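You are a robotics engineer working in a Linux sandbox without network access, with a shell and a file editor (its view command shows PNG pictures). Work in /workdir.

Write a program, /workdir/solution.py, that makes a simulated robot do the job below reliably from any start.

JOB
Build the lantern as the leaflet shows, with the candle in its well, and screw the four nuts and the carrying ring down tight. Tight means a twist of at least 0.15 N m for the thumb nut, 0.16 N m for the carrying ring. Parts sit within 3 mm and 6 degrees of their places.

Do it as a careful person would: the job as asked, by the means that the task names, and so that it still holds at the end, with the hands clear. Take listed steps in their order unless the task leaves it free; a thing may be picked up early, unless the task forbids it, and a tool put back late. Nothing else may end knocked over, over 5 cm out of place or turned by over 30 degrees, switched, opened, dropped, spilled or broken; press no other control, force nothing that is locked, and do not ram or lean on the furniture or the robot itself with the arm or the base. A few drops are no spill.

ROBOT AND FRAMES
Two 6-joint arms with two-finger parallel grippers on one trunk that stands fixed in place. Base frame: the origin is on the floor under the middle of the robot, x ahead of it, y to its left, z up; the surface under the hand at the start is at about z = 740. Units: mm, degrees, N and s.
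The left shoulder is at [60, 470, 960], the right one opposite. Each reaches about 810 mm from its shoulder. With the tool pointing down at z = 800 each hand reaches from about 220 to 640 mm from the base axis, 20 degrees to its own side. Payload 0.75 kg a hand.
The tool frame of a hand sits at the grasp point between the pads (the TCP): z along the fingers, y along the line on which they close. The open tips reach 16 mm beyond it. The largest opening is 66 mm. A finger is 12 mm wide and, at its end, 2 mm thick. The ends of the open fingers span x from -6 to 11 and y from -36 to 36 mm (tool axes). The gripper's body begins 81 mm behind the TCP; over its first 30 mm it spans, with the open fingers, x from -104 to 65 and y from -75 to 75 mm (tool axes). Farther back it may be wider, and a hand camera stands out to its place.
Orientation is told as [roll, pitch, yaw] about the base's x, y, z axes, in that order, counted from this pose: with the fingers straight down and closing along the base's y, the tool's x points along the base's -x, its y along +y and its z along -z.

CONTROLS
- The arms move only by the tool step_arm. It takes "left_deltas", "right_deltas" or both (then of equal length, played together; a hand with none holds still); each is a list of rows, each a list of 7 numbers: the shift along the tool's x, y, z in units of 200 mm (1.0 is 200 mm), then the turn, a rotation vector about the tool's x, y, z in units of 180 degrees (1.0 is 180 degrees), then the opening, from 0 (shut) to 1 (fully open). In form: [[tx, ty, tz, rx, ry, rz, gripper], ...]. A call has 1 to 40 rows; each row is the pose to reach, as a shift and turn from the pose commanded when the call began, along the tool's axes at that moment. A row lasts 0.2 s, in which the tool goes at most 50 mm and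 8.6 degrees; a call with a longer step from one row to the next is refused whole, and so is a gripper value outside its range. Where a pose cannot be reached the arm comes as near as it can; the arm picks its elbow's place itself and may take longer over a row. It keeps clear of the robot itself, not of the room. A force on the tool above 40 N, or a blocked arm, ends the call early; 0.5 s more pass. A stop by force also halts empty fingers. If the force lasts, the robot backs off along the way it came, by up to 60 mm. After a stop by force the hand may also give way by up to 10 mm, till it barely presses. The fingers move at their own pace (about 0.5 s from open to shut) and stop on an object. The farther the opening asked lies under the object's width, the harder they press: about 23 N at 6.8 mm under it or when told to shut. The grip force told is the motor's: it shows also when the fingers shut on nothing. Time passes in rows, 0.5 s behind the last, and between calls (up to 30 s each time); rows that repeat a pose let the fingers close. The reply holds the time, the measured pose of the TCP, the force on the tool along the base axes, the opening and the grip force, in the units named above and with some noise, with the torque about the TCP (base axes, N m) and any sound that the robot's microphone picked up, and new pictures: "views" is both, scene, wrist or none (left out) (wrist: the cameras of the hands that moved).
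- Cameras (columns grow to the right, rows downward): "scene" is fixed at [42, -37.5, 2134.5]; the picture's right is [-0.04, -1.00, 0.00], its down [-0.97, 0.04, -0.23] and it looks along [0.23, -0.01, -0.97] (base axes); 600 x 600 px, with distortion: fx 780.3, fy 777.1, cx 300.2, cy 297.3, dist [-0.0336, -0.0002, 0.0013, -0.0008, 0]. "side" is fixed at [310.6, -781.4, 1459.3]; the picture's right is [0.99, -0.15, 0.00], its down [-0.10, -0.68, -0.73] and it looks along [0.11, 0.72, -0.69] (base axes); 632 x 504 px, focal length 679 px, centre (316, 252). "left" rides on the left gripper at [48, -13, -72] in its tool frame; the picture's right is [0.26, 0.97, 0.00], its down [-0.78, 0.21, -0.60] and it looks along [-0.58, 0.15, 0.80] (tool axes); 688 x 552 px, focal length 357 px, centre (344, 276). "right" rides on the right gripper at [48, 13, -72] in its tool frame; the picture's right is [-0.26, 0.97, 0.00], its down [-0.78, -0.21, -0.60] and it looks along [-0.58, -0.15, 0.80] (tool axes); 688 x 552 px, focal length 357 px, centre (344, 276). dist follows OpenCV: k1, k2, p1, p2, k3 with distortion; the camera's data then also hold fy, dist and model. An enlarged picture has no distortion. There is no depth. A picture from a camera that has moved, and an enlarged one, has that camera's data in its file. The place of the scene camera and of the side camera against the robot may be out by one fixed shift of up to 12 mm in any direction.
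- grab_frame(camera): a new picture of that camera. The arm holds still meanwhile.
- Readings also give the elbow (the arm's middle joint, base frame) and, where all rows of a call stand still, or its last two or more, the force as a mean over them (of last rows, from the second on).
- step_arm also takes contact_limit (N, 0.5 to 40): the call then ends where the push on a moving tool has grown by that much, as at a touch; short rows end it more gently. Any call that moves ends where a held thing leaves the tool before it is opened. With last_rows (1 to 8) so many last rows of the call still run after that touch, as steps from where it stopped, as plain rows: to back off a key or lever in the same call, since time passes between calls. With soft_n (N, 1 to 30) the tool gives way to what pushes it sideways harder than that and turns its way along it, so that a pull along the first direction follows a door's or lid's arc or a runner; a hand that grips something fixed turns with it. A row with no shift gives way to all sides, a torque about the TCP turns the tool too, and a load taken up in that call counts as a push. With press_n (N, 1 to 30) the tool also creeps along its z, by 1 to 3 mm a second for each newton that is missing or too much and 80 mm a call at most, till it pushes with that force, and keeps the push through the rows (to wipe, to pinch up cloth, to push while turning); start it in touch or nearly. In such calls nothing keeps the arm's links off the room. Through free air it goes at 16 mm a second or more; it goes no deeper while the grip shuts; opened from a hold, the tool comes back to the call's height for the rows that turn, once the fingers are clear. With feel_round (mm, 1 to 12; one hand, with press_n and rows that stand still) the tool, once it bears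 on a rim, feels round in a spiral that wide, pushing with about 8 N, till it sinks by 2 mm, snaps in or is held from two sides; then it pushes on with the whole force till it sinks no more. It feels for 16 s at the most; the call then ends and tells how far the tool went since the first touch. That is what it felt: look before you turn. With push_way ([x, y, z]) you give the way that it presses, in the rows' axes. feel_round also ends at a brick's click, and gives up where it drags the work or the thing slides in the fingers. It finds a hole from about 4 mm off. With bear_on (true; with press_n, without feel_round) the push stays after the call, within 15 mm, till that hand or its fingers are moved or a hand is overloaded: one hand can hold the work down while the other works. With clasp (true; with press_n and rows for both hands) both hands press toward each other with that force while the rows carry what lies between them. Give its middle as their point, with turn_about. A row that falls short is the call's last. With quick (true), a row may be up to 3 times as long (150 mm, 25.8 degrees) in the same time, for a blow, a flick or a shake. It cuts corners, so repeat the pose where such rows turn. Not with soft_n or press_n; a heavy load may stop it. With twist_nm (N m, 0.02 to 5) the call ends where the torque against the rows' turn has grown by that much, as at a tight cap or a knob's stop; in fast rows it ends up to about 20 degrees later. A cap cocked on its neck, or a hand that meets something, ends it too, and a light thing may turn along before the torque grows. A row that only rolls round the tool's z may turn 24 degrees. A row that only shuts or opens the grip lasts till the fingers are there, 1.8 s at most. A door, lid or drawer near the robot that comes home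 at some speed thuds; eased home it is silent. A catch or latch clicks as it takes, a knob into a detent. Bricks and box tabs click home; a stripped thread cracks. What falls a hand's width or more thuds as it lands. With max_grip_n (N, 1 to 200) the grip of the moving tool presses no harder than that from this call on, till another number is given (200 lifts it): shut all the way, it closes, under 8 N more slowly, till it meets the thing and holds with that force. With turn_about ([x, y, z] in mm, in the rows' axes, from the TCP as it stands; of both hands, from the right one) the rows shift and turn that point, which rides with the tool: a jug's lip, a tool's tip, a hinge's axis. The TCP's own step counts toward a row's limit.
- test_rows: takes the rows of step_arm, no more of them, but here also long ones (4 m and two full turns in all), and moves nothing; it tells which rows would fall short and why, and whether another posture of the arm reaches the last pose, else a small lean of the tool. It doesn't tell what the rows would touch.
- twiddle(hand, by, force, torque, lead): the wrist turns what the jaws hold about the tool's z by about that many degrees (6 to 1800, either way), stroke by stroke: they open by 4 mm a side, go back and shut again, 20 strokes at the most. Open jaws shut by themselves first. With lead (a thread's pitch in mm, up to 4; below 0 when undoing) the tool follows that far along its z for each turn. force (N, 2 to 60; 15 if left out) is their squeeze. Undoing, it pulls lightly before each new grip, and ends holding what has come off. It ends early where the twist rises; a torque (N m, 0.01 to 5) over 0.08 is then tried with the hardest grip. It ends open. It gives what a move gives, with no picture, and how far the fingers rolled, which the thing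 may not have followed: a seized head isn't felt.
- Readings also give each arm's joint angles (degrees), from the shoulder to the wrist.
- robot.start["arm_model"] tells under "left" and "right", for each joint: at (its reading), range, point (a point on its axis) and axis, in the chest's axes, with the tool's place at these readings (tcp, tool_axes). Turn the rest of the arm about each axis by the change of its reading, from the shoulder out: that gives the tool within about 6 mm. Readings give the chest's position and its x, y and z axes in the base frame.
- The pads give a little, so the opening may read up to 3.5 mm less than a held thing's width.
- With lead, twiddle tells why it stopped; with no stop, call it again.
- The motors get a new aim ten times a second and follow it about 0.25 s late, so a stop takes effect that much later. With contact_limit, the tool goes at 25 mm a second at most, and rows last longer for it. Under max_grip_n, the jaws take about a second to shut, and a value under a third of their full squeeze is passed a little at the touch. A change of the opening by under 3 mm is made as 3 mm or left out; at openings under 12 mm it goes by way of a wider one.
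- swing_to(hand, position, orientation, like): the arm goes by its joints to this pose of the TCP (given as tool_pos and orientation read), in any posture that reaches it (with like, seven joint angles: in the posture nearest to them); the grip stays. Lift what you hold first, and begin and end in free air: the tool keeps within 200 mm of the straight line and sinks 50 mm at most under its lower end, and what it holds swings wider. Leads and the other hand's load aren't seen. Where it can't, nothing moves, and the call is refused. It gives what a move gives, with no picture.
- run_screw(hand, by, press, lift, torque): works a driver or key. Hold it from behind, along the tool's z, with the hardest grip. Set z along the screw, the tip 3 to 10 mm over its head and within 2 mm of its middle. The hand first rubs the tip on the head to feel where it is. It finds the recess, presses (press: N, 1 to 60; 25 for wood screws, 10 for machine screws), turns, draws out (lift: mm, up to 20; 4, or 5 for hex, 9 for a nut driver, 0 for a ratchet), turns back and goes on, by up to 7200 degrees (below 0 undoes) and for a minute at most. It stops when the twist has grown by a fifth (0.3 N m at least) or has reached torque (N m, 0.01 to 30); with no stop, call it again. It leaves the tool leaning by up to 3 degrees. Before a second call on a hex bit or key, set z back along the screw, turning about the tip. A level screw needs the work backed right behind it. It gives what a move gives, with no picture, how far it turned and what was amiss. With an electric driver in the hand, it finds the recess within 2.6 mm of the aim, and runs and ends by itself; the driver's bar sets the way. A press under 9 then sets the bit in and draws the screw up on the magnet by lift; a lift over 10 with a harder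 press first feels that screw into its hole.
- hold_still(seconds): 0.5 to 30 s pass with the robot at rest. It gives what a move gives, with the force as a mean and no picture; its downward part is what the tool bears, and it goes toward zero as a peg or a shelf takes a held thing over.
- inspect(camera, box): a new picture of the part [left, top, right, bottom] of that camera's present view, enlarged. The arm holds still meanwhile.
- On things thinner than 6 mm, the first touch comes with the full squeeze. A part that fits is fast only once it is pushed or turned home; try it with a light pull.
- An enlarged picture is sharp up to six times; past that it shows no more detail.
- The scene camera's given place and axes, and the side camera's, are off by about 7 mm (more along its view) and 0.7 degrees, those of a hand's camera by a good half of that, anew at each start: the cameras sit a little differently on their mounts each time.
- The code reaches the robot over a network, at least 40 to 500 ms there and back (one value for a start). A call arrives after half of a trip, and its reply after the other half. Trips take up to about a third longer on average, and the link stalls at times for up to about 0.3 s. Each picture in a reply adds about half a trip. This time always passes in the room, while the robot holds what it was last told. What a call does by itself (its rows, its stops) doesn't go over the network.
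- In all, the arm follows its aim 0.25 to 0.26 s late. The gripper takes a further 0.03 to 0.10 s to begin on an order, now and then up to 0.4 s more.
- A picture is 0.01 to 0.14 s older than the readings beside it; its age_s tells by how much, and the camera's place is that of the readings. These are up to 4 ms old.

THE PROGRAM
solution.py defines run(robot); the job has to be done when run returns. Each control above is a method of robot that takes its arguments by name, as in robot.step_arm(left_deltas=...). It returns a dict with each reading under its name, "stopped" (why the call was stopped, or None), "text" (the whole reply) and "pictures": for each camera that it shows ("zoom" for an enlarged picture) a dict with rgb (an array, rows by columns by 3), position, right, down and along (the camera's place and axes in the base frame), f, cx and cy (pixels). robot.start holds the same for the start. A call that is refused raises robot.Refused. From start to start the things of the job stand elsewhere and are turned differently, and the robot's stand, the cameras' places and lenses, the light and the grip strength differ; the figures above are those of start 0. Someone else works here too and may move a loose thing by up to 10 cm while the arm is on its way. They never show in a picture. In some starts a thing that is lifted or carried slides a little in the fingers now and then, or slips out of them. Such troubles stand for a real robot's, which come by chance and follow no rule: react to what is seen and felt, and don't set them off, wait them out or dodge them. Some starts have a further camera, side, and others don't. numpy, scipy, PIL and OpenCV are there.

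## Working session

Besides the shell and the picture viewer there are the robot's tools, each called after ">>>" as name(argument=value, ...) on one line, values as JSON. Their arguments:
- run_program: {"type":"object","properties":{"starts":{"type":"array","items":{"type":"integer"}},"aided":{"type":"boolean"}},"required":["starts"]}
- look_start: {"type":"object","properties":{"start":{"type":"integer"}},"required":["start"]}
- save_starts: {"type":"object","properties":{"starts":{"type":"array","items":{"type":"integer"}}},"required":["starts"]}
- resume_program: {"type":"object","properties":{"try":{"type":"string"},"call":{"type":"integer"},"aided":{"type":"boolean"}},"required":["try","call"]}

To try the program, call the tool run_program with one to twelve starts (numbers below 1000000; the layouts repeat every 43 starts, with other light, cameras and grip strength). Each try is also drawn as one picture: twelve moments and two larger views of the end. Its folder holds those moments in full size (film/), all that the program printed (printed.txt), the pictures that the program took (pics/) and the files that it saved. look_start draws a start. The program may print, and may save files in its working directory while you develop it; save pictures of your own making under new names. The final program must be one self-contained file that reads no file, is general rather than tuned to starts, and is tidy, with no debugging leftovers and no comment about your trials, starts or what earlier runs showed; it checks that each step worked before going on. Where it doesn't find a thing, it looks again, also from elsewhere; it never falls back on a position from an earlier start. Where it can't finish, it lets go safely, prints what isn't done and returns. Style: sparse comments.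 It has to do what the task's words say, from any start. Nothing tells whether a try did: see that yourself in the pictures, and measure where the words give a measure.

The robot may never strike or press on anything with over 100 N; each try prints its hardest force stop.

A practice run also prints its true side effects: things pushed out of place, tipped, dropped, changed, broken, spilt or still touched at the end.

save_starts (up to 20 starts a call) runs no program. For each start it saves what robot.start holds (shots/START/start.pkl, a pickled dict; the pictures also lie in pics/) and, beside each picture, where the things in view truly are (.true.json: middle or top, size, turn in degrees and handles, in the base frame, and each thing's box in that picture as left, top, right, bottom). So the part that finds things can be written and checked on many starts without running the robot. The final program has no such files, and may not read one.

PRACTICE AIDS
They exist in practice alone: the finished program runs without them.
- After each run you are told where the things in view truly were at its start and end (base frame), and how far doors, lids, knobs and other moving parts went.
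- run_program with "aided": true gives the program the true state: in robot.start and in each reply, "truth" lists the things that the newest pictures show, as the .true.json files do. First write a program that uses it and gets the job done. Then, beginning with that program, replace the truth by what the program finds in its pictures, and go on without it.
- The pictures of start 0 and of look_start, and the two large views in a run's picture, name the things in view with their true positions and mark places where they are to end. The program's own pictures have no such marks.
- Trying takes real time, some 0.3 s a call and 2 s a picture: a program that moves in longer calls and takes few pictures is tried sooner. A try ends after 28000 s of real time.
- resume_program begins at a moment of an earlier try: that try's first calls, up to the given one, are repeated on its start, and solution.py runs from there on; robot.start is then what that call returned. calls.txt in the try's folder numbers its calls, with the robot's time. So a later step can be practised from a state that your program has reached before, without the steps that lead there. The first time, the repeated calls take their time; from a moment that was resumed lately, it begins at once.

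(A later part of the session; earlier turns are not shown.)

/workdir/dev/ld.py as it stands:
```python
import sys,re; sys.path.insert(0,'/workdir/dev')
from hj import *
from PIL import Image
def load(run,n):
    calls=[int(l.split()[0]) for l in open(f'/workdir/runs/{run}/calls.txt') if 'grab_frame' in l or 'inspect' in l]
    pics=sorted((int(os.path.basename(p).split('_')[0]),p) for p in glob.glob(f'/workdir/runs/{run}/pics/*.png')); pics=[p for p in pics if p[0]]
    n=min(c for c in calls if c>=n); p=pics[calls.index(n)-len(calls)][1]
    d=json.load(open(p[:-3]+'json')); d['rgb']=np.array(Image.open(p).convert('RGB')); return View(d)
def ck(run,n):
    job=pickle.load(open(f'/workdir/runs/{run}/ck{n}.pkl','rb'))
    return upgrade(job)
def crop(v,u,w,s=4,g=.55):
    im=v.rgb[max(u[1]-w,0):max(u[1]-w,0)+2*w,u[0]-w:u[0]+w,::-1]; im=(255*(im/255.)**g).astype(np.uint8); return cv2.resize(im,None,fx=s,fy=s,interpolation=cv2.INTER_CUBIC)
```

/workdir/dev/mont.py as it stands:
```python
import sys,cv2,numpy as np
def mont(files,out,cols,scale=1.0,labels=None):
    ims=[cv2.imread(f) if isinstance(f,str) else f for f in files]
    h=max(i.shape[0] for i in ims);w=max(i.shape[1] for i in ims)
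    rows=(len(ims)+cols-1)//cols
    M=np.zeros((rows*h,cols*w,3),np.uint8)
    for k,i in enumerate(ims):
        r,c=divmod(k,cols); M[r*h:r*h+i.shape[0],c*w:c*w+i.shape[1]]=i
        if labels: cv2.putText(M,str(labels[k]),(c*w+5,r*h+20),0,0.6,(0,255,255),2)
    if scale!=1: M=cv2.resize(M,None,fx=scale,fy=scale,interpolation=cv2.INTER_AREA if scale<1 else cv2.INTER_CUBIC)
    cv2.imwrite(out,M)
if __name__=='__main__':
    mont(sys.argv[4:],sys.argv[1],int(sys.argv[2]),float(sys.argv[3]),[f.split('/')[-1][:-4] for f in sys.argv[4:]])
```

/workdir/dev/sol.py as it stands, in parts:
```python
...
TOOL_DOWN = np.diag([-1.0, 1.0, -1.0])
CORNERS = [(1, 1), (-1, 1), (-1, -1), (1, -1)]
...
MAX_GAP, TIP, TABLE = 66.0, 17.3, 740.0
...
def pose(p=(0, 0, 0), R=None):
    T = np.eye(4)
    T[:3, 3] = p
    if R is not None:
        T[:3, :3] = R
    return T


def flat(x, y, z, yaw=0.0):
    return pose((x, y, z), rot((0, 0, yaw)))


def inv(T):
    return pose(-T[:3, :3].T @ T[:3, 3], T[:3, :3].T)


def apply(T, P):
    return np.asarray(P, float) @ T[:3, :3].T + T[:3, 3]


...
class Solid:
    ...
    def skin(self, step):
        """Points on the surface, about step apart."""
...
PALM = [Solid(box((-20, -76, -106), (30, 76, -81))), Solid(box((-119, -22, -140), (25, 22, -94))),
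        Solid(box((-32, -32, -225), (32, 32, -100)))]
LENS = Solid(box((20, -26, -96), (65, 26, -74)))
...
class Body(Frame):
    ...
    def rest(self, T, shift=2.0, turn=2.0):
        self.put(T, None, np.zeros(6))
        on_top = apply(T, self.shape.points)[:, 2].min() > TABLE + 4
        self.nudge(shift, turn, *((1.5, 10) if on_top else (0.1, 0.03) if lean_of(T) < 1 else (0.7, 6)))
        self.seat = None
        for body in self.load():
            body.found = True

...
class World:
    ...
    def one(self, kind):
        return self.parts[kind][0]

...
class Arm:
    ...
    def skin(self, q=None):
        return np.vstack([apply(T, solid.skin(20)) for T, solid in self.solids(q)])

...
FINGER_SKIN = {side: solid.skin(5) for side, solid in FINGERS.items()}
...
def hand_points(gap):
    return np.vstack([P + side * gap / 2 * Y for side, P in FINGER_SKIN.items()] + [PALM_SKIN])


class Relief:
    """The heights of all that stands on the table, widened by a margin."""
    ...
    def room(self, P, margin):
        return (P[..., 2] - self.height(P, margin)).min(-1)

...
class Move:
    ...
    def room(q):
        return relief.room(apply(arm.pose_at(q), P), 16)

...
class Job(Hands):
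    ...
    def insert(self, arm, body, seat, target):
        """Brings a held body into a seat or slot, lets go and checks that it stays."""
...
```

```bash
cd /workdir; ls runs | tail -15; ls runs/043_start72 | head; cat runs/043_start72/printed.txt | head -30; cat dev/around.py; cat dev/picmap.py; head -5 runs/043_start128/calls.txt | cut -c1-300; cat runs/043_start128/printed.txt; cat runs/043_start73/printed.txt; cat runs/043_start90/printed.txt
```

```text
042_start65
042_start67
042_start68
043_start117
043_start120
043_start128
043_start69
043_start70
043_start72
043_start73
043_start75
043_start79
043_start89
043_start90
043_start95
calls.txt
film
film.png
pics
printed.txt
solution.py
the arm was stopped on its way
the post has moved
the cowl is not where it was
the ring was not seen in the hand
there is no place to set the ring down
there is no place to set the ring down
there is no place to set the ring down
there is no place to set the ring down
there is no place to set the ring down
there is no place to set the ring down
there is no place to set the ring down
there is no place to set the ring down
there is no place to set the ring down
there is no place to set the ring down
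there is no place to set the ring down
there is no place to set the ring down
there is no place to set the ring down
there is no place to set the ring down
there is no place to set the ring down
there is no place to set the ring down
there is no place to set the ring down
there is no place to set the ring down
there is no place to set the ring down
there is no place to set the ring down
Not done: a ring is not in its place
import sys,glob,os,re
sys.path.insert(0,'/workdir/dev')
from mont import mont
run,a,b=sys.argv[1],int(sys.argv[2]),int(sys.argv[3])
fs=sorted([f for f in glob.glob(f'/workdir/runs/{run}/pics/*.png') if a<=int(os.path.basename(f).split('_')[0])<=b],key=lambda f:int(os.path.basename(f).split('_')[0]))
if len(sys.argv)>6: fs=[f for f in fs if not re.search(sys.argv[6],f)]
print([os.path.basename(f) for f in fs])
mont(fs,'/workdir/view/a.png',int(sys.argv[4]),float(sys.argv[5]),[os.path.basename(f)[:-4] for f in fs])
import sys,glob,os
run=sys.argv[1]; a,b=int(sys.argv[2]),int(sys.argv[3])
fs=sorted([os.path.basename(f) for f in glob.glob(f'/workdir/runs/{run}/pics/*.png') if not os.path.basename(f).startswith('000')],key=lambda f:int(f.split('_')[0]))
it=iter(fs); out=[]; last=0
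for l in open(f'/workdir/runs/{run}/calls.txt'):
    n,t,_,k=l.split()[:4]
    p=next(it) if k in('grab_frame','inspect') else ''
    out.append((n,t,round(float(t)-last,1),k,p)); last=float(t)
idx=[i for i,o in enumerate(out) if o[4] and a<=int(o[4].split('_')[0])<=b]
for o in out[idx[0]-2:idx[-1]+2]: print(*o)
1 5.0 s step_arm
2 5.1 s grab_frame
3 5.2 s grab_frame
4 5.6 s inspect
5 6.8 s inspect
the arm was stopped on its way
the arm was stopped on its way
the arm was stopped on its way
the arm was stopped on its way
the nut is not where it was
the post has moved
The lantern is built.
the arm was stopped on its way
The lantern is built.
the ring has moved
The lantern is built.
```

```bash
cd /workdir; python3 dev/picmap.py 043_start128 30 90 | cut -c1-220
```

```text
25 22.4 0.3 grab_frame 029_left.png
26 26.4 4.0 step_arm 
27 26.5 0.1 grab_frame 031_left.png
28 26.6 0.1 grab_frame 032_left.png
29 30.4 3.8 step_arm 
30 30.4 0.0 grab_frame 035_left.png
31 30.5 0.1 grab_frame 036_left.png
32 35.9 5.4 step_arm 
33 41.5 5.6 step_arm 
34 41.5 0.0 grab_frame 041_right.png
35 41.7 0.2 grab_frame 042_right.png
36 45.8 4.1 step_arm 
37 45.8 0.0 grab_frame 044_right.png
38 46.0 0.2 grab_frame 045_right.png
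39 49.7 3.7 step_arm 
40 49.8 0.1 grab_frame 048_right.png
41 49.9 0.1 grab_frame 049_right.png
42 59.2 9.3 step_arm 
43 65.8 6.6 step_arm 
44 72.0 6.2 step_arm 
45 72.1 0.1 grab_frame 056_scene.png
46 72.2 0.1 inspect 057_zoom.png
47 82.5 10.3 step_arm 
48 88.5 6.0 step_arm 
49 88.6 0.1 grab_frame 062_scene.png
50 88.7 0.1 inspect 063_zoom.png
51 98.9 10.2 step_arm 
52 104.9 6.0 step_arm 
53 105.0 0.1 grab_frame 068_scene.png
54 105.1 0.1 inspect 069_zoom.png
55 115.5 10.4 step_arm 
56 121.5 6.0 step_arm 
57 121.5 0.0 grab_frame 073_scene.png
58 121.6 0.1 inspect 074_zoom.png
59 132.3 10.7 step_arm 
60 132.3 0.0 grab_frame 077_left.png
61 139.1 6.8 step_arm 
62 139.1 0.0 grab_frame 079_left.png
63 140.5 1.4 step_arm 
64 141.6 1.1 step_arm 
65 142.6 1.0 step_arm 
66 143.8 1.2 step_arm 
67 144.9 1.1 step_arm 
68 148.6 3.7 step_arm 
69 148.7 0.1 grab_frame 088_left.png
70 150.2 1.5 step_arm 
```

```bash
cd /workdir; cat > solution.py <<'EOF'
def run(robot):
    print(robot.start["text"])
    for c in ("scene","side","left","right"):
        try: robot.grab_frame(camera=c)
        except Exception as e: print(c, e)
EOF
```

```text
(no output)
```

>>> resume_program(try="043_start128", call=43, aided=true)

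```text
start 128: the program ran to its end; ended at 66 s after 4 calls; force stops 1, the hardest at 45 N; side effects: ln base is still touched; picture: runs/044_start128/film.png
truly, at the start (base frame, mm): lantern base middle [390.0, 2.0, 819.0], turned -94.0 degrees; grooved corner post middle [460.0, -130.0, 810.0], turned -90.0 degrees; lantern pane middle [380.0, 200.0, 803.0], turned -90.0 degrees; grooved corner post middle [530.0, -130.0, 810.0], turned 0.0 degrees; lantern pane middle [430.0, 200.0, 803.0], turned -90.0 degrees; grooved corner post middle [460.0, -200.0, 810.0], turned 0.0 degrees; lantern pane middle [480.0, 200.0, 803.0], turned -90.0 degrees; grooved corner post middle [530.0, -200.0, 810.0], turned 90.0 degrees; lantern pane middle [530.0, 200.0, 803.0], turned -90.0 degrees; flameless pillar candle middle [433.0, 414.0, 778.0], turned 160.0 degrees; lantern roof middle [435.0, -328.0, 774.0], turned -88.0 degrees; copper cowl middle [275.0, 171.0, 748.0], turned -63.0 degrees; thumb nut middle [340.0, 120.0, 746.0], turned -11.0 degrees; thumb nut middle [286.0, -335.0, 746.0], turned -134.0 degrees; thumb nut middle [542.0, 80.0, 746.0], turned 152.0 degrees; thumb nut middle [229.0, -253.0, 746.0], turned 105.0 degrees
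truly, at the end (base frame, mm): lantern base middle [392.0, -2.0, 819.0], turned -94.0 degrees; grooved corner post middle [460.0, -130.0, 810.0], turned -90.0 degrees; lantern pane middle [380.0, 200.0, 803.0], turned -90.0 degrees; grooved corner post middle [530.0, -130.0, 810.0], turned 0.0 degrees; lantern pane middle [430.0, 200.0, 803.0], turned -90.0 degrees; grooved corner post middle [460.0, -200.0, 810.0], turned 0.0 degrees; lantern pane middle [480.0, 200.0, 803.0], turned -90.0 degrees; grooved corner post middle [530.0, -200.0, 810.0], turned 90.0 degrees; lantern pane middle [530.0, 200.0, 803.0], turned -90.0 degrees; flameless pillar candle middle [433.0, 414.0, 778.0], turned 160.0 degrees; lantern roof middle [435.0, -328.0, 774.0], turned -88.0 degrees; copper cowl middle [275.0, 171.0, 748.0], turned -63.0 degrees; thumb nut middle [340.0, 120.0, 746.0], turned -11.0 degrees; thumb nut middle [286.0, -335.0, 746.0], turned -134.0 degrees; thumb nut middle [542.0, 80.0, 746.0], turned 152.0 degrees; thumb nut middle [229.0, -253.0, 746.0], turned 105.0 degrees
time_s: 65.8
left_tool_pos: [348.5, 113.8, 815.2]
left_orientation: [-1.5, -14.3, 14.7]
left_contact_force: [0.0, 0.8, -0.7]
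left_moment: [-0.01, 0.0, -0.06]
left_finger_gap: 37.9
left_grip_force: 0.1
left_joint angles: [56.6, 29.2, 0.0, 98.6, -17.7, 47.5, 82.6]
left_elbow: [169.2, 304.0, 1193.0]
right_tool_pos: [128.4, -658.5, 1116.6]
right_orientation: [-6.3, -7.0, -19.4]
right_contact_force: [0.4, 0.1, -0.1]
right_moment: [0.03, -0.02, 0.02]
right_finger_gap: 66.0
right_grip_force: 0.0
right_joint angles: [-71.7, -34.9, 0.0, 110.7, 1.6, 95.0, -51.6]
right_elbow: [21.0, -354.2, 1239.8]
left joints allow a turn about the tool's z of: [250.0, -90.0]
chest position: [-0.1, 0.1, 960.0]
chest axes: [[1.0, -0.0001, 0.0], [0.0001, 1.0, 0.0], [0.0, 0.0, 1.0]]
stops so far: 1, the hardest at 45 N
stopped in row 29 (left hand): the force on the tool passed its limit at 45 N (the readings are from after the stop); the commanded pose is now the measured one
```

```bash
cd /workdir; cp dev/final_v10.py solution.py
```

```text
(no output)
```

```bash
cd /workdir; ls runs/044_start128/pics | tail; python3 dev/mont.py view/a.png 2 1.0 $(ls runs/044_start128/pics/*.png | tail -4)
```

```text
055_scene.json
055_scene.png
056_side.json
056_side.png
057_left.json
057_left.png
058_right.json
058_right.png
```

View /workdir/view/a.png

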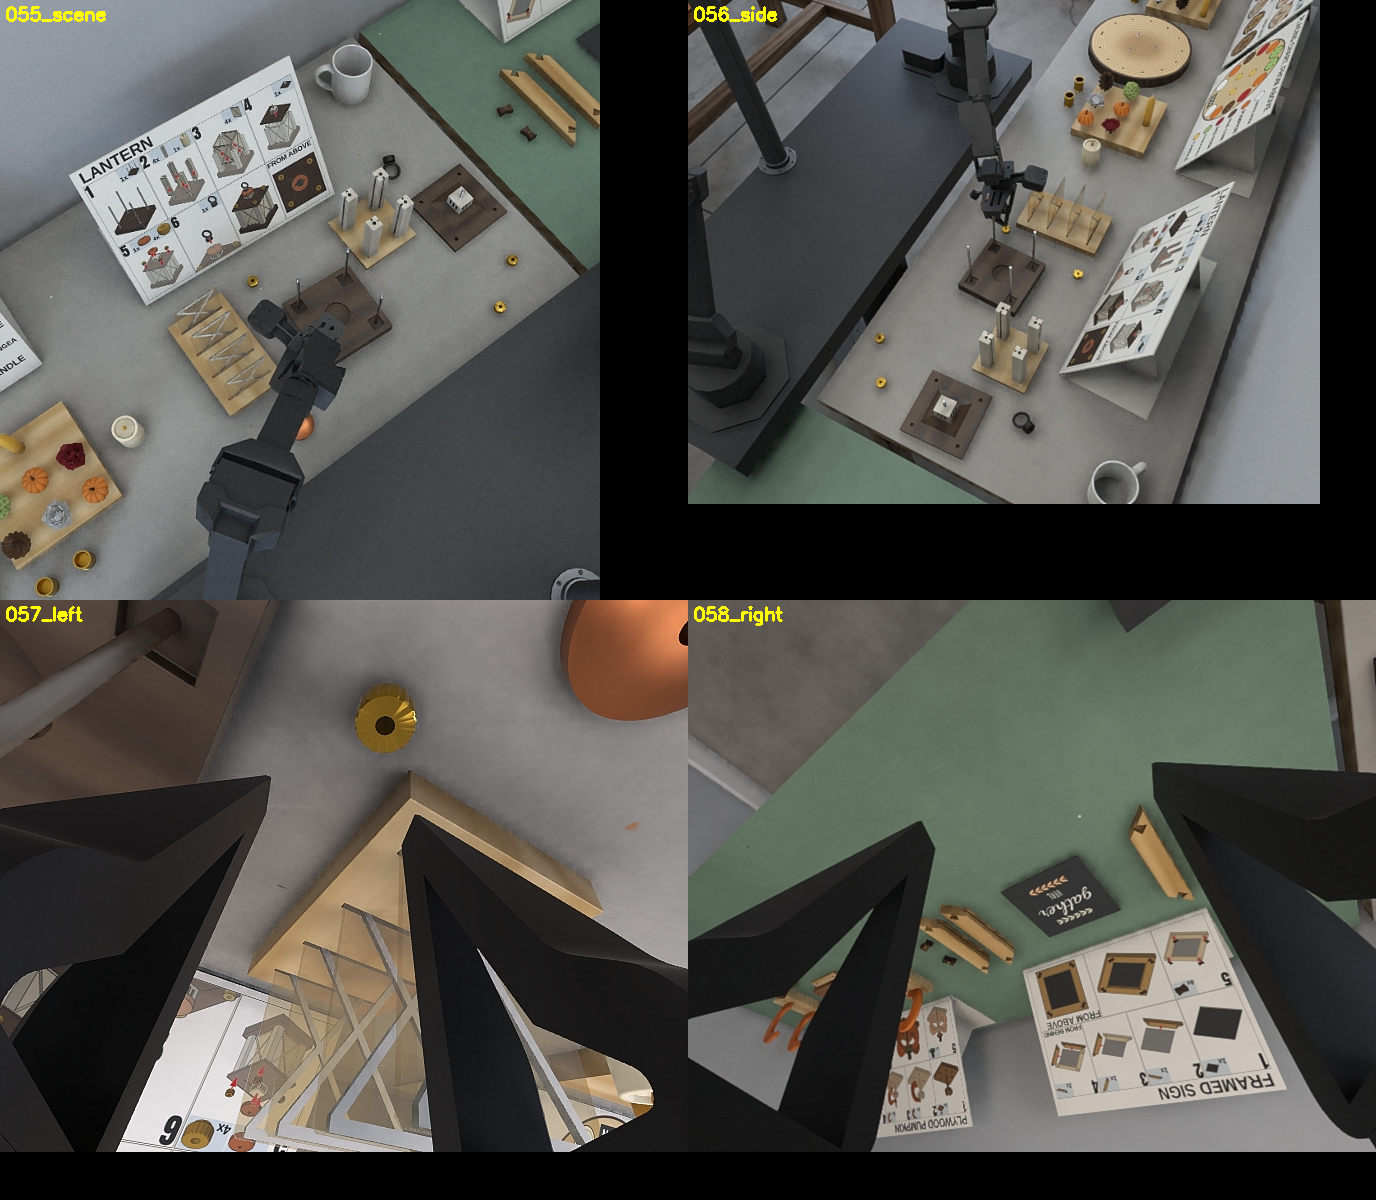

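```bash
cd /workdir; sed -n 1,287p dev/src/20_shapes.py | grep -n "def skin" -A14; grep -n "^PALM" -B6 -A8 dev/src/20_shapes.py; grep -n "hand_points\|PALM_SKIN" dev/src/*.py; cat dev/dryall.sh; cat dev/build.sh; nproc
```

```text
39:    def skin(self, step):
40-        """Points on the surface, about step apart."""
41-        found = [self.points]
42-        for corners in self.points[ConvexHull(self.points).simplices]:
43-            n = int(norm(corners - corners[[1, 2, 0]]).max() * 1.3 / step) + 1
44-            a, b = np.tril_indices(n + 1)
45-            found.append(np.stack([n - a, a - b, b], 1) @ corners / n)
46-        P = np.vstack(found)
47-        first = np.unique(np.round(P / step) @ (1, 1e3, 1e6), return_index=True)[1]
48-        return P[np.union1d(first, range(len(self.points)))]
49-
50-
51-class Shape:
52-    """A part as its creases, the outlines of its round pieces, and convex solids."""
53-
277-
278-
279-SHAPES = {"base": base_shape(), "post": post_shape(), "board": board_shape(), "rack": rack_shape(),
280-          "roof": roof_shape(), "pane": pane_shape(), "nut": nut_shape(), "cowl": cowl_shape(),
281-          "candle": candle_shape(), "ring": ring_shape(), "leaflet": leaflet_shape()}
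282-FINGERS = {side: finger_solid(side) for side in (1, -1)}
283:PALM = [Solid(box((-20, -76, -106), (30, 76, -81))), Solid(box((-119, -22, -140), (25, 22, -94))),
284-        Solid(box((-32, -32, -225), (32, 32, -100)))]
285-LENS = Solid(box((20, -26, -96), (65, 26, -74)))
286-LIMB = Solid(box((-30, -30, -20), (30, 30, 320)))
287-PLATFORM = Solid(box((-400, -640, 700), (168, 640, 836)))
dev/src/60_plan.py:6:PALM_SKIN = np.vstack([solid.skin(14) for solid in PALM + [LENS]])
dev/src/60_plan.py:10:def hand_points(gap):
dev/src/60_plan.py:11:    return np.vstack([P + side * gap / 2 * Y for side, P in FINGER_SKIN.items()] + [PALM_SKIN])
dev/src/60_plan.py:43:            P = apply(T, hand_points(gap))
dev/src/60_plan.py:44:            P[-len(PALM_SKIN):, 2] -= 4
dev/src/60_plan.py:186:    hand = hand_points(grasps.opening)[::4]
dev/src/60_plan.py:220:    P = np.vstack([hand_points(max(arm.gap, arm.opening))[::3]] + load)
dev/src/80_job.py:342:        if slipped and (Relief(self.world).room(apply(T, hand_points(arm.gap)), 0) < -4 or np.isinf(arm.strain(T))):
export OMP_NUM_THREADS=1; cd /workdir; (python3 dev/dry.py $(seq 0 21) > /tmp/d1.txt 2>&1 &  python3 dev/dry.py $(seq 22 42) > /tmp/d2.txt 2>&1; wait); cat /tmp/d1.txt /tmp/d2.txt
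#!/bin/bash
cat /workdir/dev/src/*.py > /workdir/dev/sol.py
2
```

```bash
cd /workdir; cat dev/src/20_shapes.py | sed -n 1,130p
```

```text
# ---------------------------------------------------------------- shapes

def box(lo, hi):
    return np.array([(x, y, z) for x in (lo[0], hi[0]) for y in (lo[1], hi[1]) for z in (lo[2], hi[2])], float)


def prism(radius, z0, z1, at=(0, 0), top=None, sides=10):
    ring = np.array([heading(a) for a in np.arange(sides) * 360 / sides])
    return np.vstack([ring * radius + (*at, z0), ring * (top or radius) + (*at, z1)])


def square(half, at=(0, 0), depth=None):
    return [(at[0] + a * half, at[1] + b * (depth or half)) for a, b in ((-1, -1), (1, -1), (1, 1), (-1, 1))]


class Solid:
    """A convex hull."""

    def __init__(self, points):
        self.points = np.asarray(points, float)
        planes = np.unique(ConvexHull(self.points).equations.round(6), axis=0)
        self.normals, self.offsets = planes[:, :3], -planes[:, 3]
        self.middle = (self.points.min(0) + self.points.max(0)) / 2
        self.radius = norm(self.points - self.middle).max()

    def hides(self, P, eye, grow=-0.15):
        ray = unit(eye - P)
        rate, room = ray @ self.normals.T, self.offsets + grow - P @ self.normals.T
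        t = room / np.where(abs(rate) < 1e-9, 1e-9, rate)
        enter = np.maximum(np.where(rate <= -1e-9, t, -1e9).max(1), 0.8)
        return enter < np.minimum(np.where(rate > -1e-9, t, 1e9).min(1), norm(eye - P))

    def distance(self, P):
        return (P @ self.normals.T - self.offsets).max(-1)

    @cache
    def skin(self, step):
        """Points on the surface, about step apart."""
        found = [self.points]
        for corners in self.points[ConvexHull(self.points).simplices]:
            n = int(norm(corners - corners[[1, 2, 0]]).max() * 1.3 / step) + 1
            a, b = np.tril_indices(n + 1)
            found.append(np.stack([n - a, a - b, b], 1) @ corners / n)
        P = np.vstack(found)
        first = np.unique(np.round(P / step) @ (1, 1e3, 1e6), return_index=True)[1]
        return P[np.union1d(first, range(len(self.points)))]


class Shape:
    """A part as its creases, the outlines of its round pieces, and convex solids."""

    def __init__(self):
        self.creases, self.rounds, self.solids = [], [], []
        self.groups, self.clear = 0, False

    def line(self, a, b, face, other=None, step=4.0):
        a, b = np.array(a, float), np.array(b, float)
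        n = max(2, round(norm(b - a) / step))
        for t in (np.arange(n) + 0.5) / n:
            self.creases.append([*a + (b - a) * t, *unit(b - a), *face, *(face if other is None else other), self.groups])
        self.groups += 1

    def loop(self, corners, z, face=Z, outer=True, step=4.0):
        for a, b in zip(corners, corners[1:] + corners[:1]):
            out = unit((b[1] - a[1], a[0] - b[0], 0))
            self.line((*a, z), (*b, z), out if face is None else face, out if outer else None, step)

    def circle(self, at, radius, n, face=Z, outer=True):
        for k in range(n):
            out = heading(k * 360 / n)
            first = out if face is None else face
            self.creases.append([*at + radius * out, *np.cross(Z, out), *first, *(out if outer else first),
                                 self.groups + 4 * k // n])
        self.groups += 4

    def cylinder(self, at, radius, z0, z1, n):
        self.rounds += [[*at, z, *Z, radius, self.groups] for z in np.linspace(z0, z1, n)]
        self.groups += 2

    def hoop(self, middle, radius, tube, n):
        outs = [np.array([h[0], 0, h[1]]) for h in map(heading, np.arange(n) * 360 / n)]
        for k, out in enumerate(outs):
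            self.rounds.append([*middle + radius * out, *np.cross(Y, out), tube, self.groups + 2 * (4 * k // n)])
        self.groups += 8
        for a, b in zip(outs[::4], outs[4::4] + outs[:1]):
            self.solid([middle + c * (radius + r) + y * Y for c in (a, b) for r in (-2, 2) for y in (-2, 2)])

    def block(self, lo, hi, step=4.0, foot=True):
        corners = [(lo[0], lo[1]), (hi[0], lo[1]), (hi[0], hi[1]), (lo[0], hi[1])]
        self.loop(corners, hi[2], step=step)
        if foot:
            self.loop(corners, lo[2], face=-Z, step=2 * step)
        self.solid(box(lo, hi))

    def solid(self, points):
        self.solids.append(Solid(points))

    def done(self):
        self.creases = np.array(self.creases).reshape(-1, 13)
        self.rounds = np.array(self.rounds).reshape(-1, 8)
        self.points = np.vstack([s.points for s in self.solids])
        self.middle = (self.points.min(0) + self.points.max(0)) / 2
        self.radius = norm(self.points - self.middle).max()
        self.skin, self.hull = (np.vstack([s.skin(step) for s in self.solids]) for step in (3, 16))
        return self

    def outline(self, eye):
        """Edge points, their directions and their edge numbers, as seen from eye."""
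        c = self.creases
        ray = unit(eye - c[:, :3])
        c = c[np.maximum((ray * c[:, 6:9]).sum(1), (ray * c[:, 9:12]).sum(1)) > (0.0 if self.clear else 0.08)]
        P, G, group = [c[:, :3]], [c[:, 3:6]], [c[:, 12]]
        r = self.rounds
        ray = eye - r[:, :3]
        ray -= (ray * r[:, 3:6]).sum(1, keepdims=True) * r[:, 3:6]
        cos = r[:, 6:7] / (norm(ray)[:, None] + 1e-9)
        ok = cos[:, 0] < 0.8
        r, ray, cos = r[ok], unit(ray[ok]), cos[ok]
        for k, side in enumerate((1, -1)):
            P.append(r[:, :3] + r[:, 6:7] * (cos * ray + side * np.sqrt(1 - cos ** 2) * np.cross(r[:, 3:6], ray)))
            G.append(r[:, 3:6])
            group.append(r[:, 7] + k)
        P, G, group = np.vstack(P), np.vstack(G), np.concatenate(group).astype(int)
        ok = norm(np.cross(unit(eye - P), G)) > (0.04 if self.clear else 0.12)
        return P[ok], G[ok], group[ok]


def base_shape():
```

```bash
cd /workdir; cat > /tmp/t1.py <<'EOF'
import sys; sys.path.insert(0,'/workdir/dev')
from sol import *
from scipy.spatial import cKDTree
for step in (14,10,8,7,6):
    P=np.vstack([s.skin(step) for s in PALM+[LENS]])
    D=np.vstack([s.skin(2) for s in PALM+[LENS]])
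    d=cKDTree(P).query(D)[0]
    print(step,len(P),d.max().round(1),np.percentile(d,[50,90,99]).round(1))
print({k:len(v) for k,v in FINGER_SKIN.items()})
w=World(); b=w.one('base'); b.rest(flat(390,2,TABLE,-94))
r=Relief(w)
T=pose((348.5,113.8,815.2),Rotation.from_euler('xyz',(-1.5,-14.3,14.7),degrees=True).as_matrix()@TOOL_DOWN)
print([apply(b.T,(50*a,50*c,157)).round(0) for a,c in CORNERS])
print([apply(inv(T)@b.T,(50*a,50*c,157)).round(0) for a,c in CORNERS])
T2=T.copy(); T2[:3,3]=(340,120,751)
for m in (4,8,16): print(m, r.room(apply(T2,hand_points(38.5)),m), r.room(apply(T2,np.vstack([s.skin(3) for s in PALM+[LENS]])),m))
print([apply(inv(T2)@b.T,(50*a,50*c,157)).round(0) for a,c in CORNERS])
EOF
python3 /tmp/t1.py; sed -n 1,60p dev/dry.py
```

```text
14 524 16.4 [ 5.7  9.7 12.6]
10 1054 12.2 [4.1 6.9 9.7]
8 1692 9.8 [3.1 5.3 6.8]
7 2220 8.6 [2.7 4.6 6. ]
6 2824 7.3 [2.4 4.1 5.5]
{1: 464, -1: 464}
[array([436., -51., 897.]), array([443.,  48., 897.]), array([344.,  55., 897.]), array([337., -44., 897.])]
[array([ -62., -184.,  -64.]), array([-93., -89., -58.]), array([ -1., -57., -83.]), array([  30., -152.,  -88.])]
4 -8.72545248346671 -65.41001344650965
8 -42.54625091297498 -66.2921527776623
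16 -101.79648142380574 -68.51944754260023
[array([ -84., -194., -124.]), array([-115.,  -99., -119.]), array([ -24.,  -67., -143.]), array([   8., -162., -148.])]
# kinematic dry run of the planning on the saved layouts
import sys; sys.path.insert(0,'/workdir/dev')
from ld import *
SEED=int(os.environ.get('SEED',0))
class Fake:
    def __init__(s,st): s.start=st
def setup(n):
    st,tp=saved(n); job=Job(Fake(st)); w=job.world; r=np.random.default_rng(n)
    for k in('base','rack','board','roof','candle','cowl'):
        w.one(k).rest([T for kk,T,_ in tp if kk==k][0])
    for p,yaw in zip(w.parts['post'],(90,0,0,-90)): pass
    for p in w.parts['post']:
        T=min([T for k,T,_ in tp if k=='post'],key=lambda T:norm(T[:3,3]-p.p)); p.local=inv(w.one('board').T)@T
    dx,dy=w.one('rack').p[:2]-(455,150); job.front=195+dx
    w.one('leaflet').rest(flat(640+dx,dy+50,TABLE))
    nuts=[T for k,T,_ in tp if k=='nut']
    def free():
        while 1:
            p=np.array([r.uniform(225,340)+dx,r.uniform(-380,300)+dy,TABLE])
            if Relief(w).height(p,34)<TABLE+1: return p
    for b,T in zip(w.parts['nut'],nuts): b.rest(T)
    for b in w.parts['nut'][len(nuts):]: b.rest(flat(*free()))
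    w.one('ring').rest(flat(*free(),r.uniform(0,360))@ways_to_rest('ring')[0][0])
    for a in job.arms: a.arrive(forward(a.hand,PARKED),PARKED)
    job.map_table()
    return job
def real(n):
    for r in sorted(glob.glob(f'/workdir/runs/0[23]?_start{n}')+glob.glob(f'/workdir/runs/0[3-9]?_start{n+43}')+glob.glob(f'/workdir/runs/0[3-9]?_start{n+86}'))[::-1]:
        m=os.path.exists(r+'/log.txt') and re.search(r'CHECKPOINT (\d+) t\S+ prep',open(r+'/log.txt').read())
        if m and int(m[1])<90:
            try: job=ck(os.path.basename(r),int(m[1]))
            except Exception as e: continue
            if job.home is None and all(b.found for g in job.world.parts.values() for b in g):
                for a in job.arms: a.arrive(forward(a.hand,PARKED),PARKED)
                return job
def shove(job,b,r):
    rel=Relief(job.world,[b])
    for _ in range(200):
        d=heading(r.uniform(0,360))*r.uniform(40,100); p=b.middle+d
        if rel.height(p,int(b.shape.radius)+12)<TABLE+1 and job.front+25<p[0] and min(norm((p-shoulder(h))[:2]) for h in SIDE)<720 and -450<p[1]<420:
            return b.rest(shifted(b.T,d))
def d(move,T): return f"{move.arm.hand[0]}{move.cost:.0f}/{180-lean_of(T@move.taken):.0f}"
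def dry(n):
    job=real(n); o=[f'{n}:' if job else f'{n}*:']; job=job or setup(n); r=np.random.default_rng(n+100*SEED); t=time.time()
    job.search=lambda *a,**k:None
    job.reach_for=lambda move,body:o.append(f'f-{body.kind}')
    job.close_on=job.lift=lambda *a:None
    job.set_down=lambda arm,body,T: body.rest(T)
    job.insert=lambda arm,body,slot,T: body.put(inv(slot.parent.T)@T,slot.parent,np.ones(6))
    def mb():
        c,way,holds=plan_carry(job.arms,job.base,job.site,Relief(job.world,[job.base]))
        o.append(f'B{job.site[0,3]:.0f},{job.site[1,3]:.0f},{yaw_of(job.site):.0f} c{c:.0f} l{way[-2][2,3]-TABLE:.0f}'); job.base.rest(way[-1])
    job.move_base=mb
    try:
        job.make_room()
        for kind,seats in job.seats.items():
            k=0
            if SEED and kind in('candle','roof','cowl','nut','ring'):
                for b in job.world.parts[kind][:2]: shove(job,b,r)
            while any(s.body is None for s in seats):
```

```bash
cd /workdir; python3 dev/picmap.py 043_start73 595 625; python3 dev/around.py 043_start73 595 625 4 0.5 zoom
```

```text
546 874.5 1.2 step_arm 
547 875.6 1.1 step_arm 
548 875.7 0.1 grab_frame 598_right.png
549 877.6 1.9 step_arm 
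550 885.1 7.5 step_arm 
551 891.0 5.9 step_arm 
552 891.0 0.0 grab_frame 602_left.png
553 892.4 1.4 step_arm 
554 893.6 1.2 step_arm 
555 894.7 1.1 step_arm 
556 895.9 1.2 step_arm 
557 898.8 2.9 step_arm 
558 899.6 0.8 step_arm 
559 900.8 1.2 step_arm 
560 902.4 1.6 step_arm 
561 907.8 5.4 step_arm 
562 907.9 0.1 grab_frame 612_scene.png
563 908.0 0.1 inspect 613_zoom.png
564 908.4 0.4 grab_frame 614_scene.png
565 908.5 0.1 inspect 615_zoom.png
566 908.8 0.3 inspect 616_zoom.png
567 909.0 0.2 inspect 617_zoom.png
568 909.7 0.7 inspect 618_zoom.png
569 920.0 10.3 step_arm 
570 920.1 0.1 grab_frame 620_left.png
571 928.6 8.5 step_arm 
572 934.5 5.9 step_arm 
573 934.5 0.0 grab_frame 623_right.png
574 935.9 1.4 step_arm 
['598_right.png', '602_left.png', '612_scene.png', '614_scene.png', '620_left.png', '623_right.png']
```

View /workdir/view/a.png

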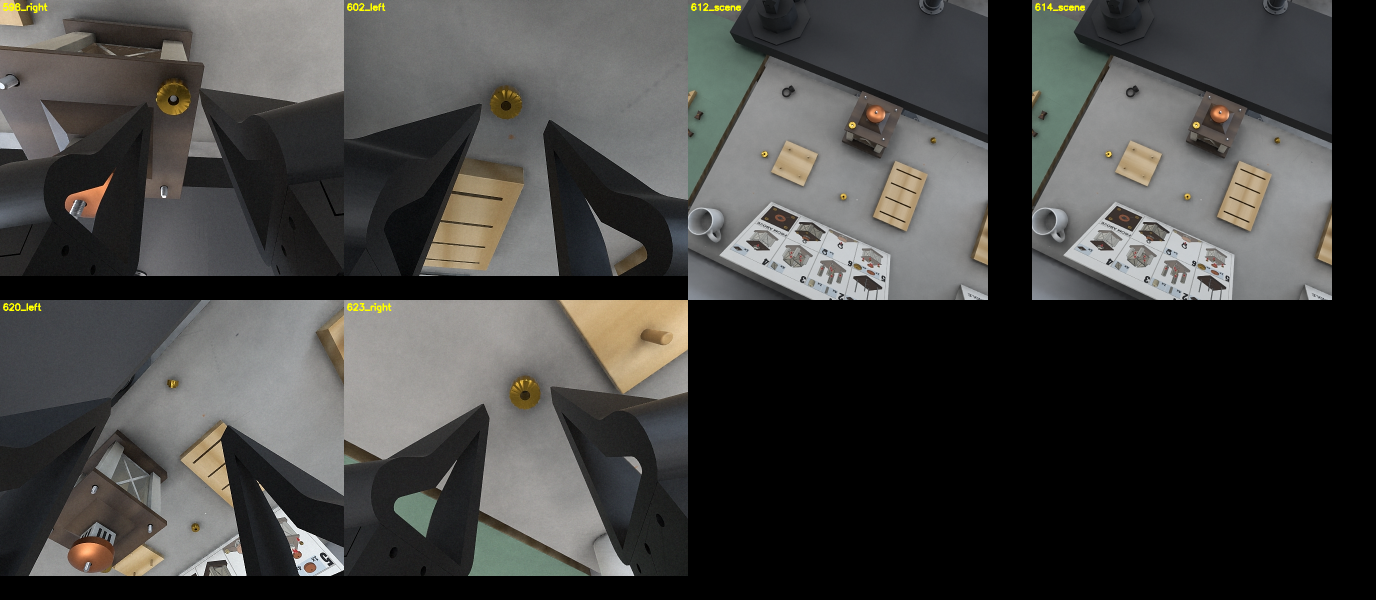

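```bash
cd /workdir; python3 dev/picmap.py 043_start72 1130 1213 | awk '{printf "%s | ", $0} NR%3==0{print ""}'; python3 dev/around.py 043_start72 1150 1213 5 0.42 "zoom|left"
```

```text
1090 1875.2 1.3 step_arm  | 1091 1876.5 1.3 step_arm  | 1092 1876.8 0.3 grab_frame 1157_right.png | 
1093 1879.4 2.6 step_arm  | 1094 1887.1 7.7 step_arm  | 1095 1887.3 0.2 grab_frame 1160_right.png | 
1096 1888.9 1.6 step_arm  | 1097 1890.4 1.5 step_arm  | 1098 1891.7 1.3 step_arm  | 
1099 1893.2 1.5 step_arm  | 1100 1900.6 7.4 step_arm  | 1101 1906.2 5.6 step_arm  | 
1102 1906.5 0.3 grab_frame 1167_right.png | 1103 1907.0 0.5 grab_frame 1168_left.png | 1104 1908.4 1.4 step_arm  | 
1105 1909.5 1.1 step_arm  | 1106 1910.7 1.2 step_arm  | 1107 1914.4 3.7 step_arm  | 
1108 1914.7 0.3 grab_frame 1173_right.png | 1109 1915.1 0.4 grab_frame 1174_left.png | 1110 1917.8 2.7 step_arm  | 
1111 1918.1 0.3 grab_frame 1176_right.png | 1112 1918.5 0.4 grab_frame 1177_left.png | 1113 1920.2 1.7 step_arm  | 
1114 1920.4 0.2 grab_frame 1179_right.png | 1115 1920.9 0.5 grab_frame 1180_left.png | 1116 1922.2 1.3 step_arm  | 
1117 1923.3 1.1 step_arm  | 1118 1924.4 1.1 step_arm  | 1119 1928.5 4.1 step_arm  | 
1120 1928.8 0.3 grab_frame 1185_right.png | 1121 1929.2 0.4 grab_frame 1186_left.png | 1122 1930.9 1.7 step_arm  | 
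1123 1931.1 0.2 grab_frame 1188_right.png | 1124 1931.6 0.5 grab_frame 1189_left.png | 1125 1932.9 1.3 step_arm  | 
1126 1937.1 4.2 step_arm  | 1127 1937.3 0.2 grab_frame 1192_right.png | 1128 1937.7 0.4 grab_frame 1193_left.png | 
1129 1940.5 2.8 step_arm  | 1130 1940.7 0.2 grab_frame 1195_right.png | 1131 1941.2 0.5 grab_frame 1196_left.png | 
1132 1944.0 2.8 step_arm  | 1133 1944.2 0.2 grab_frame 1198_right.png | 1134 1944.7 0.5 grab_frame 1199_left.png | 
1135 1946.5 1.8 step_arm  | 1136 1946.7 0.2 grab_frame 1201_right.png | 1137 1947.8 1.1 grab_frame 1202_left.png | 
1138 1949.1 1.3 step_arm  | 1139 1950.2 1.1 step_arm  | 1140 1954.2 4.0 step_arm  | 
1141 1954.4 0.2 grab_frame 1207_right.png | 1142 1954.9 0.5 grab_frame 1208_left.png | 1143 1957.6 2.7 step_arm  | 
1144 1957.8 0.2 grab_frame 1210_right.png | 1145 1958.3 0.5 grab_frame 1211_left.png | 1146 1960.0 1.7 step_arm  | 
1147 1960.3 0.3 grab_frame 1213_right.png | ['1157_right.png', '1160_right.png', '1167_right.png', '1173_right.png', '1176_right.png', '1179_right.png', '1185_right.png', '1188_right.png', '1192_right.png', '1195_right.png', '1198_right.png', '1201_right.png', '1207_right.png', '1210_right.png', '1213_right.png']
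```

View /workdir/view/a.png

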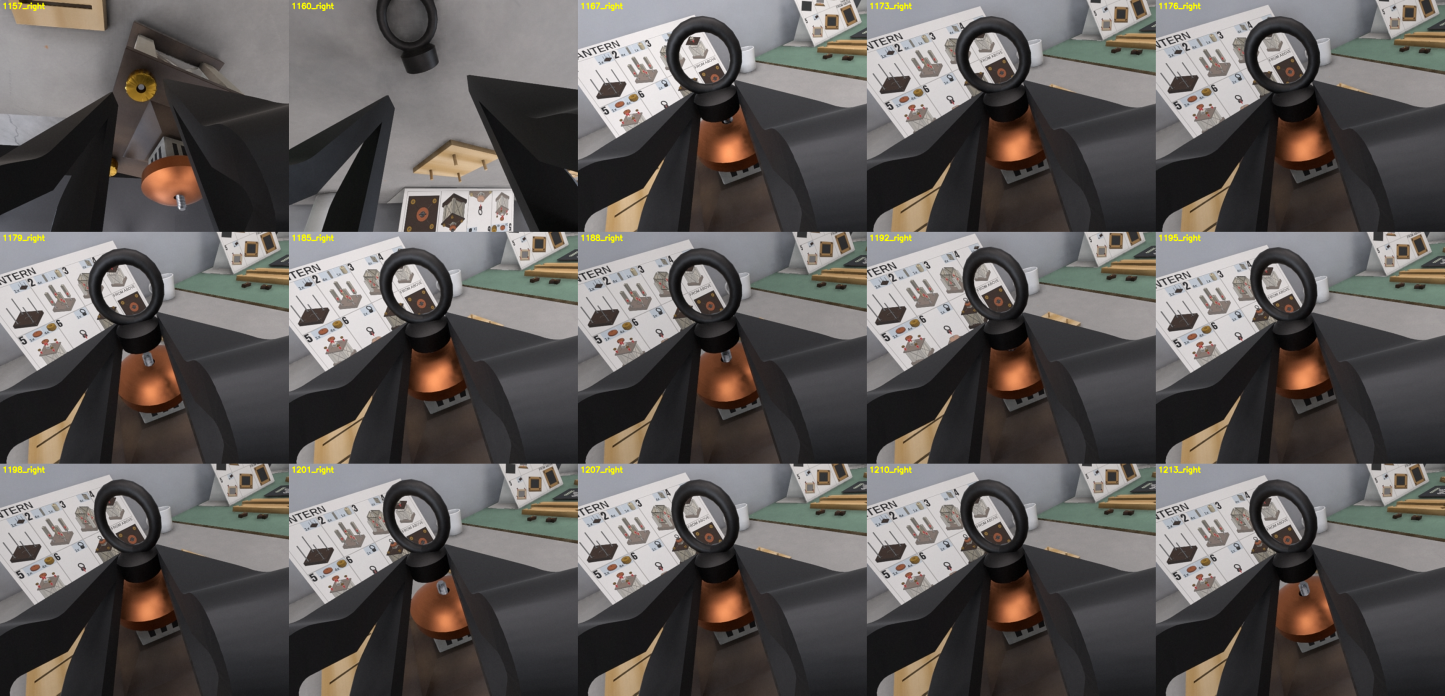

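```bash
cd /workdir; cat dev/lg; grep -n -i "stopped\|force on the tool" runs/042_start64/log.txt | head; grep -n "def ways_to_rest" -A32 dev/src/45_find.py dev/src/30_view.py dev/src/20_shapes.py dev/src/40_world.py | cut -d- -f3- | head -70
```

```text
#!/bin/bash
# lg RUN [from] [to] [-s]: log without step lines (or with, -s), between call numbers
awk -v a=${2:-0} -v b=${3:-99999} -v s=$4 '/^#[0-9]/{n=substr($1,2)+0; if(s&&n>=a&&n<=b){$2="";print}; next} /! stops so far/{next} n>=a&&n<=b{ sub(/^ +/,""); print (s?"":n" ") $0}' /workdir/runs/$1/log.txt | sed -E 's/, /,/g; s/\.0([],])/\1/g' | cut -c1-${W:-200}
44:      ! heard: thud | stopped in row 7 (right hand): the held thing left the tool; the commanded pose is now the measured one
45:      TROUBLE the arm was stopped on its way
567:      ! stopped in row 27 (right hand): the torque grew by the amount asked; the commanded pose is now the measured one
842:      ! stopped in row 26 (left hand): the torque grew by the amount asked; the commanded pose is now the measured one
1108:      ! stopped in row 26 (left hand): the torque grew by the amount asked; the commanded pose is now the measured one
1351:      ! stopped in row 26 (right hand): the torque grew by the amount asked; the commanded pose is now the measured one
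1488:      ! stopped in row 1 (right hand): the force on the tool passed its limit at 40 N (the readings are from after the stop); the commanded pose is now the measured one
1683:      ! stopped in row 5 (left hand): the torque grew by the amount asked; the commanded pose is now the measured one
dev/src/45_find.py:25:def ways_to_rest(kind):
    """A part's stable poses on a table, the usual one first, each with the turn after which it looks the same."""
    turns = {"base": [((0, 0, 0), 90)], "board": [((0, 0, 0), 90)], "rack": [((0, 0, 0), 180)],
             "roof": [((0, 0, 0), 90)], "pane": [((90, 0, 0), 180)],
             "post": [((0, 0, 0), 90), ((90, 0, 0), 180)], "ring": [((104, 0, 0), 360), ((0, 0, 0), 180)],
             "candle": [((0, 0, 0), 0), ((90, 0, 0), 360)], "cowl": [((0, 0, 0), 0), ((180, 0, 0), 0)],
             "nut": [((0, 0, 0), 0), ((180, 0, 0), 0), ((90, 0, 0), 360), ((46, 0, 0), 360)]}
    return [(resting(kind, turn), period) for turn, period in turns[kind]]


def level(T, ways, z=TABLE):
    """The stable pose at the height z that is nearest to T."""
    rest = min((r for r, _ in ways), key=lambda r: abs(lean_of(r) - lean_of(T)))
    k = 2 if 30 < lean_of(rest) < 150 else 0
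    yaw = np.degrees(np.arctan2(T[1, k], T[0, k]) - np.arctan2(rest[1, k], rest[0, k]))
    return flat(*T[:2, 3], z, yaw) @ rest


class Sight:
    """A picture with its camera, and what of the table it shows."""

    def __init__(self, world, view, camera, enlarge=None, grey=None):
        self.world, self.view, self.camera, self.enlarge = world, view, camera, enlarge
        self.grey = self.table_colour() if grey is None else grey
        r, g, b = np.log((view.soft + 2) / (self.grey + 2)).transpose(2, 0, 1)
        self.tones = np.dstack([g, r - b, r - g])

    def table_colour(self):
        P = grid((250, -400), (650, 400), 8).reshape(-1, 3)
        colours = self.view.lookup(self.view.soft, self.pixels(P[self.shows(P)]))
        colours = colours if len(colours) > 200 else self.view.soft[::4, ::4].reshape(-1, 3)
        plain = (colours[:, 1] > 75) & (np.ptp(colours, axis=1) < 0.18 * colours[:, 1])
        return np.median(colours[plain] if plain.any() else colours, 0)
```

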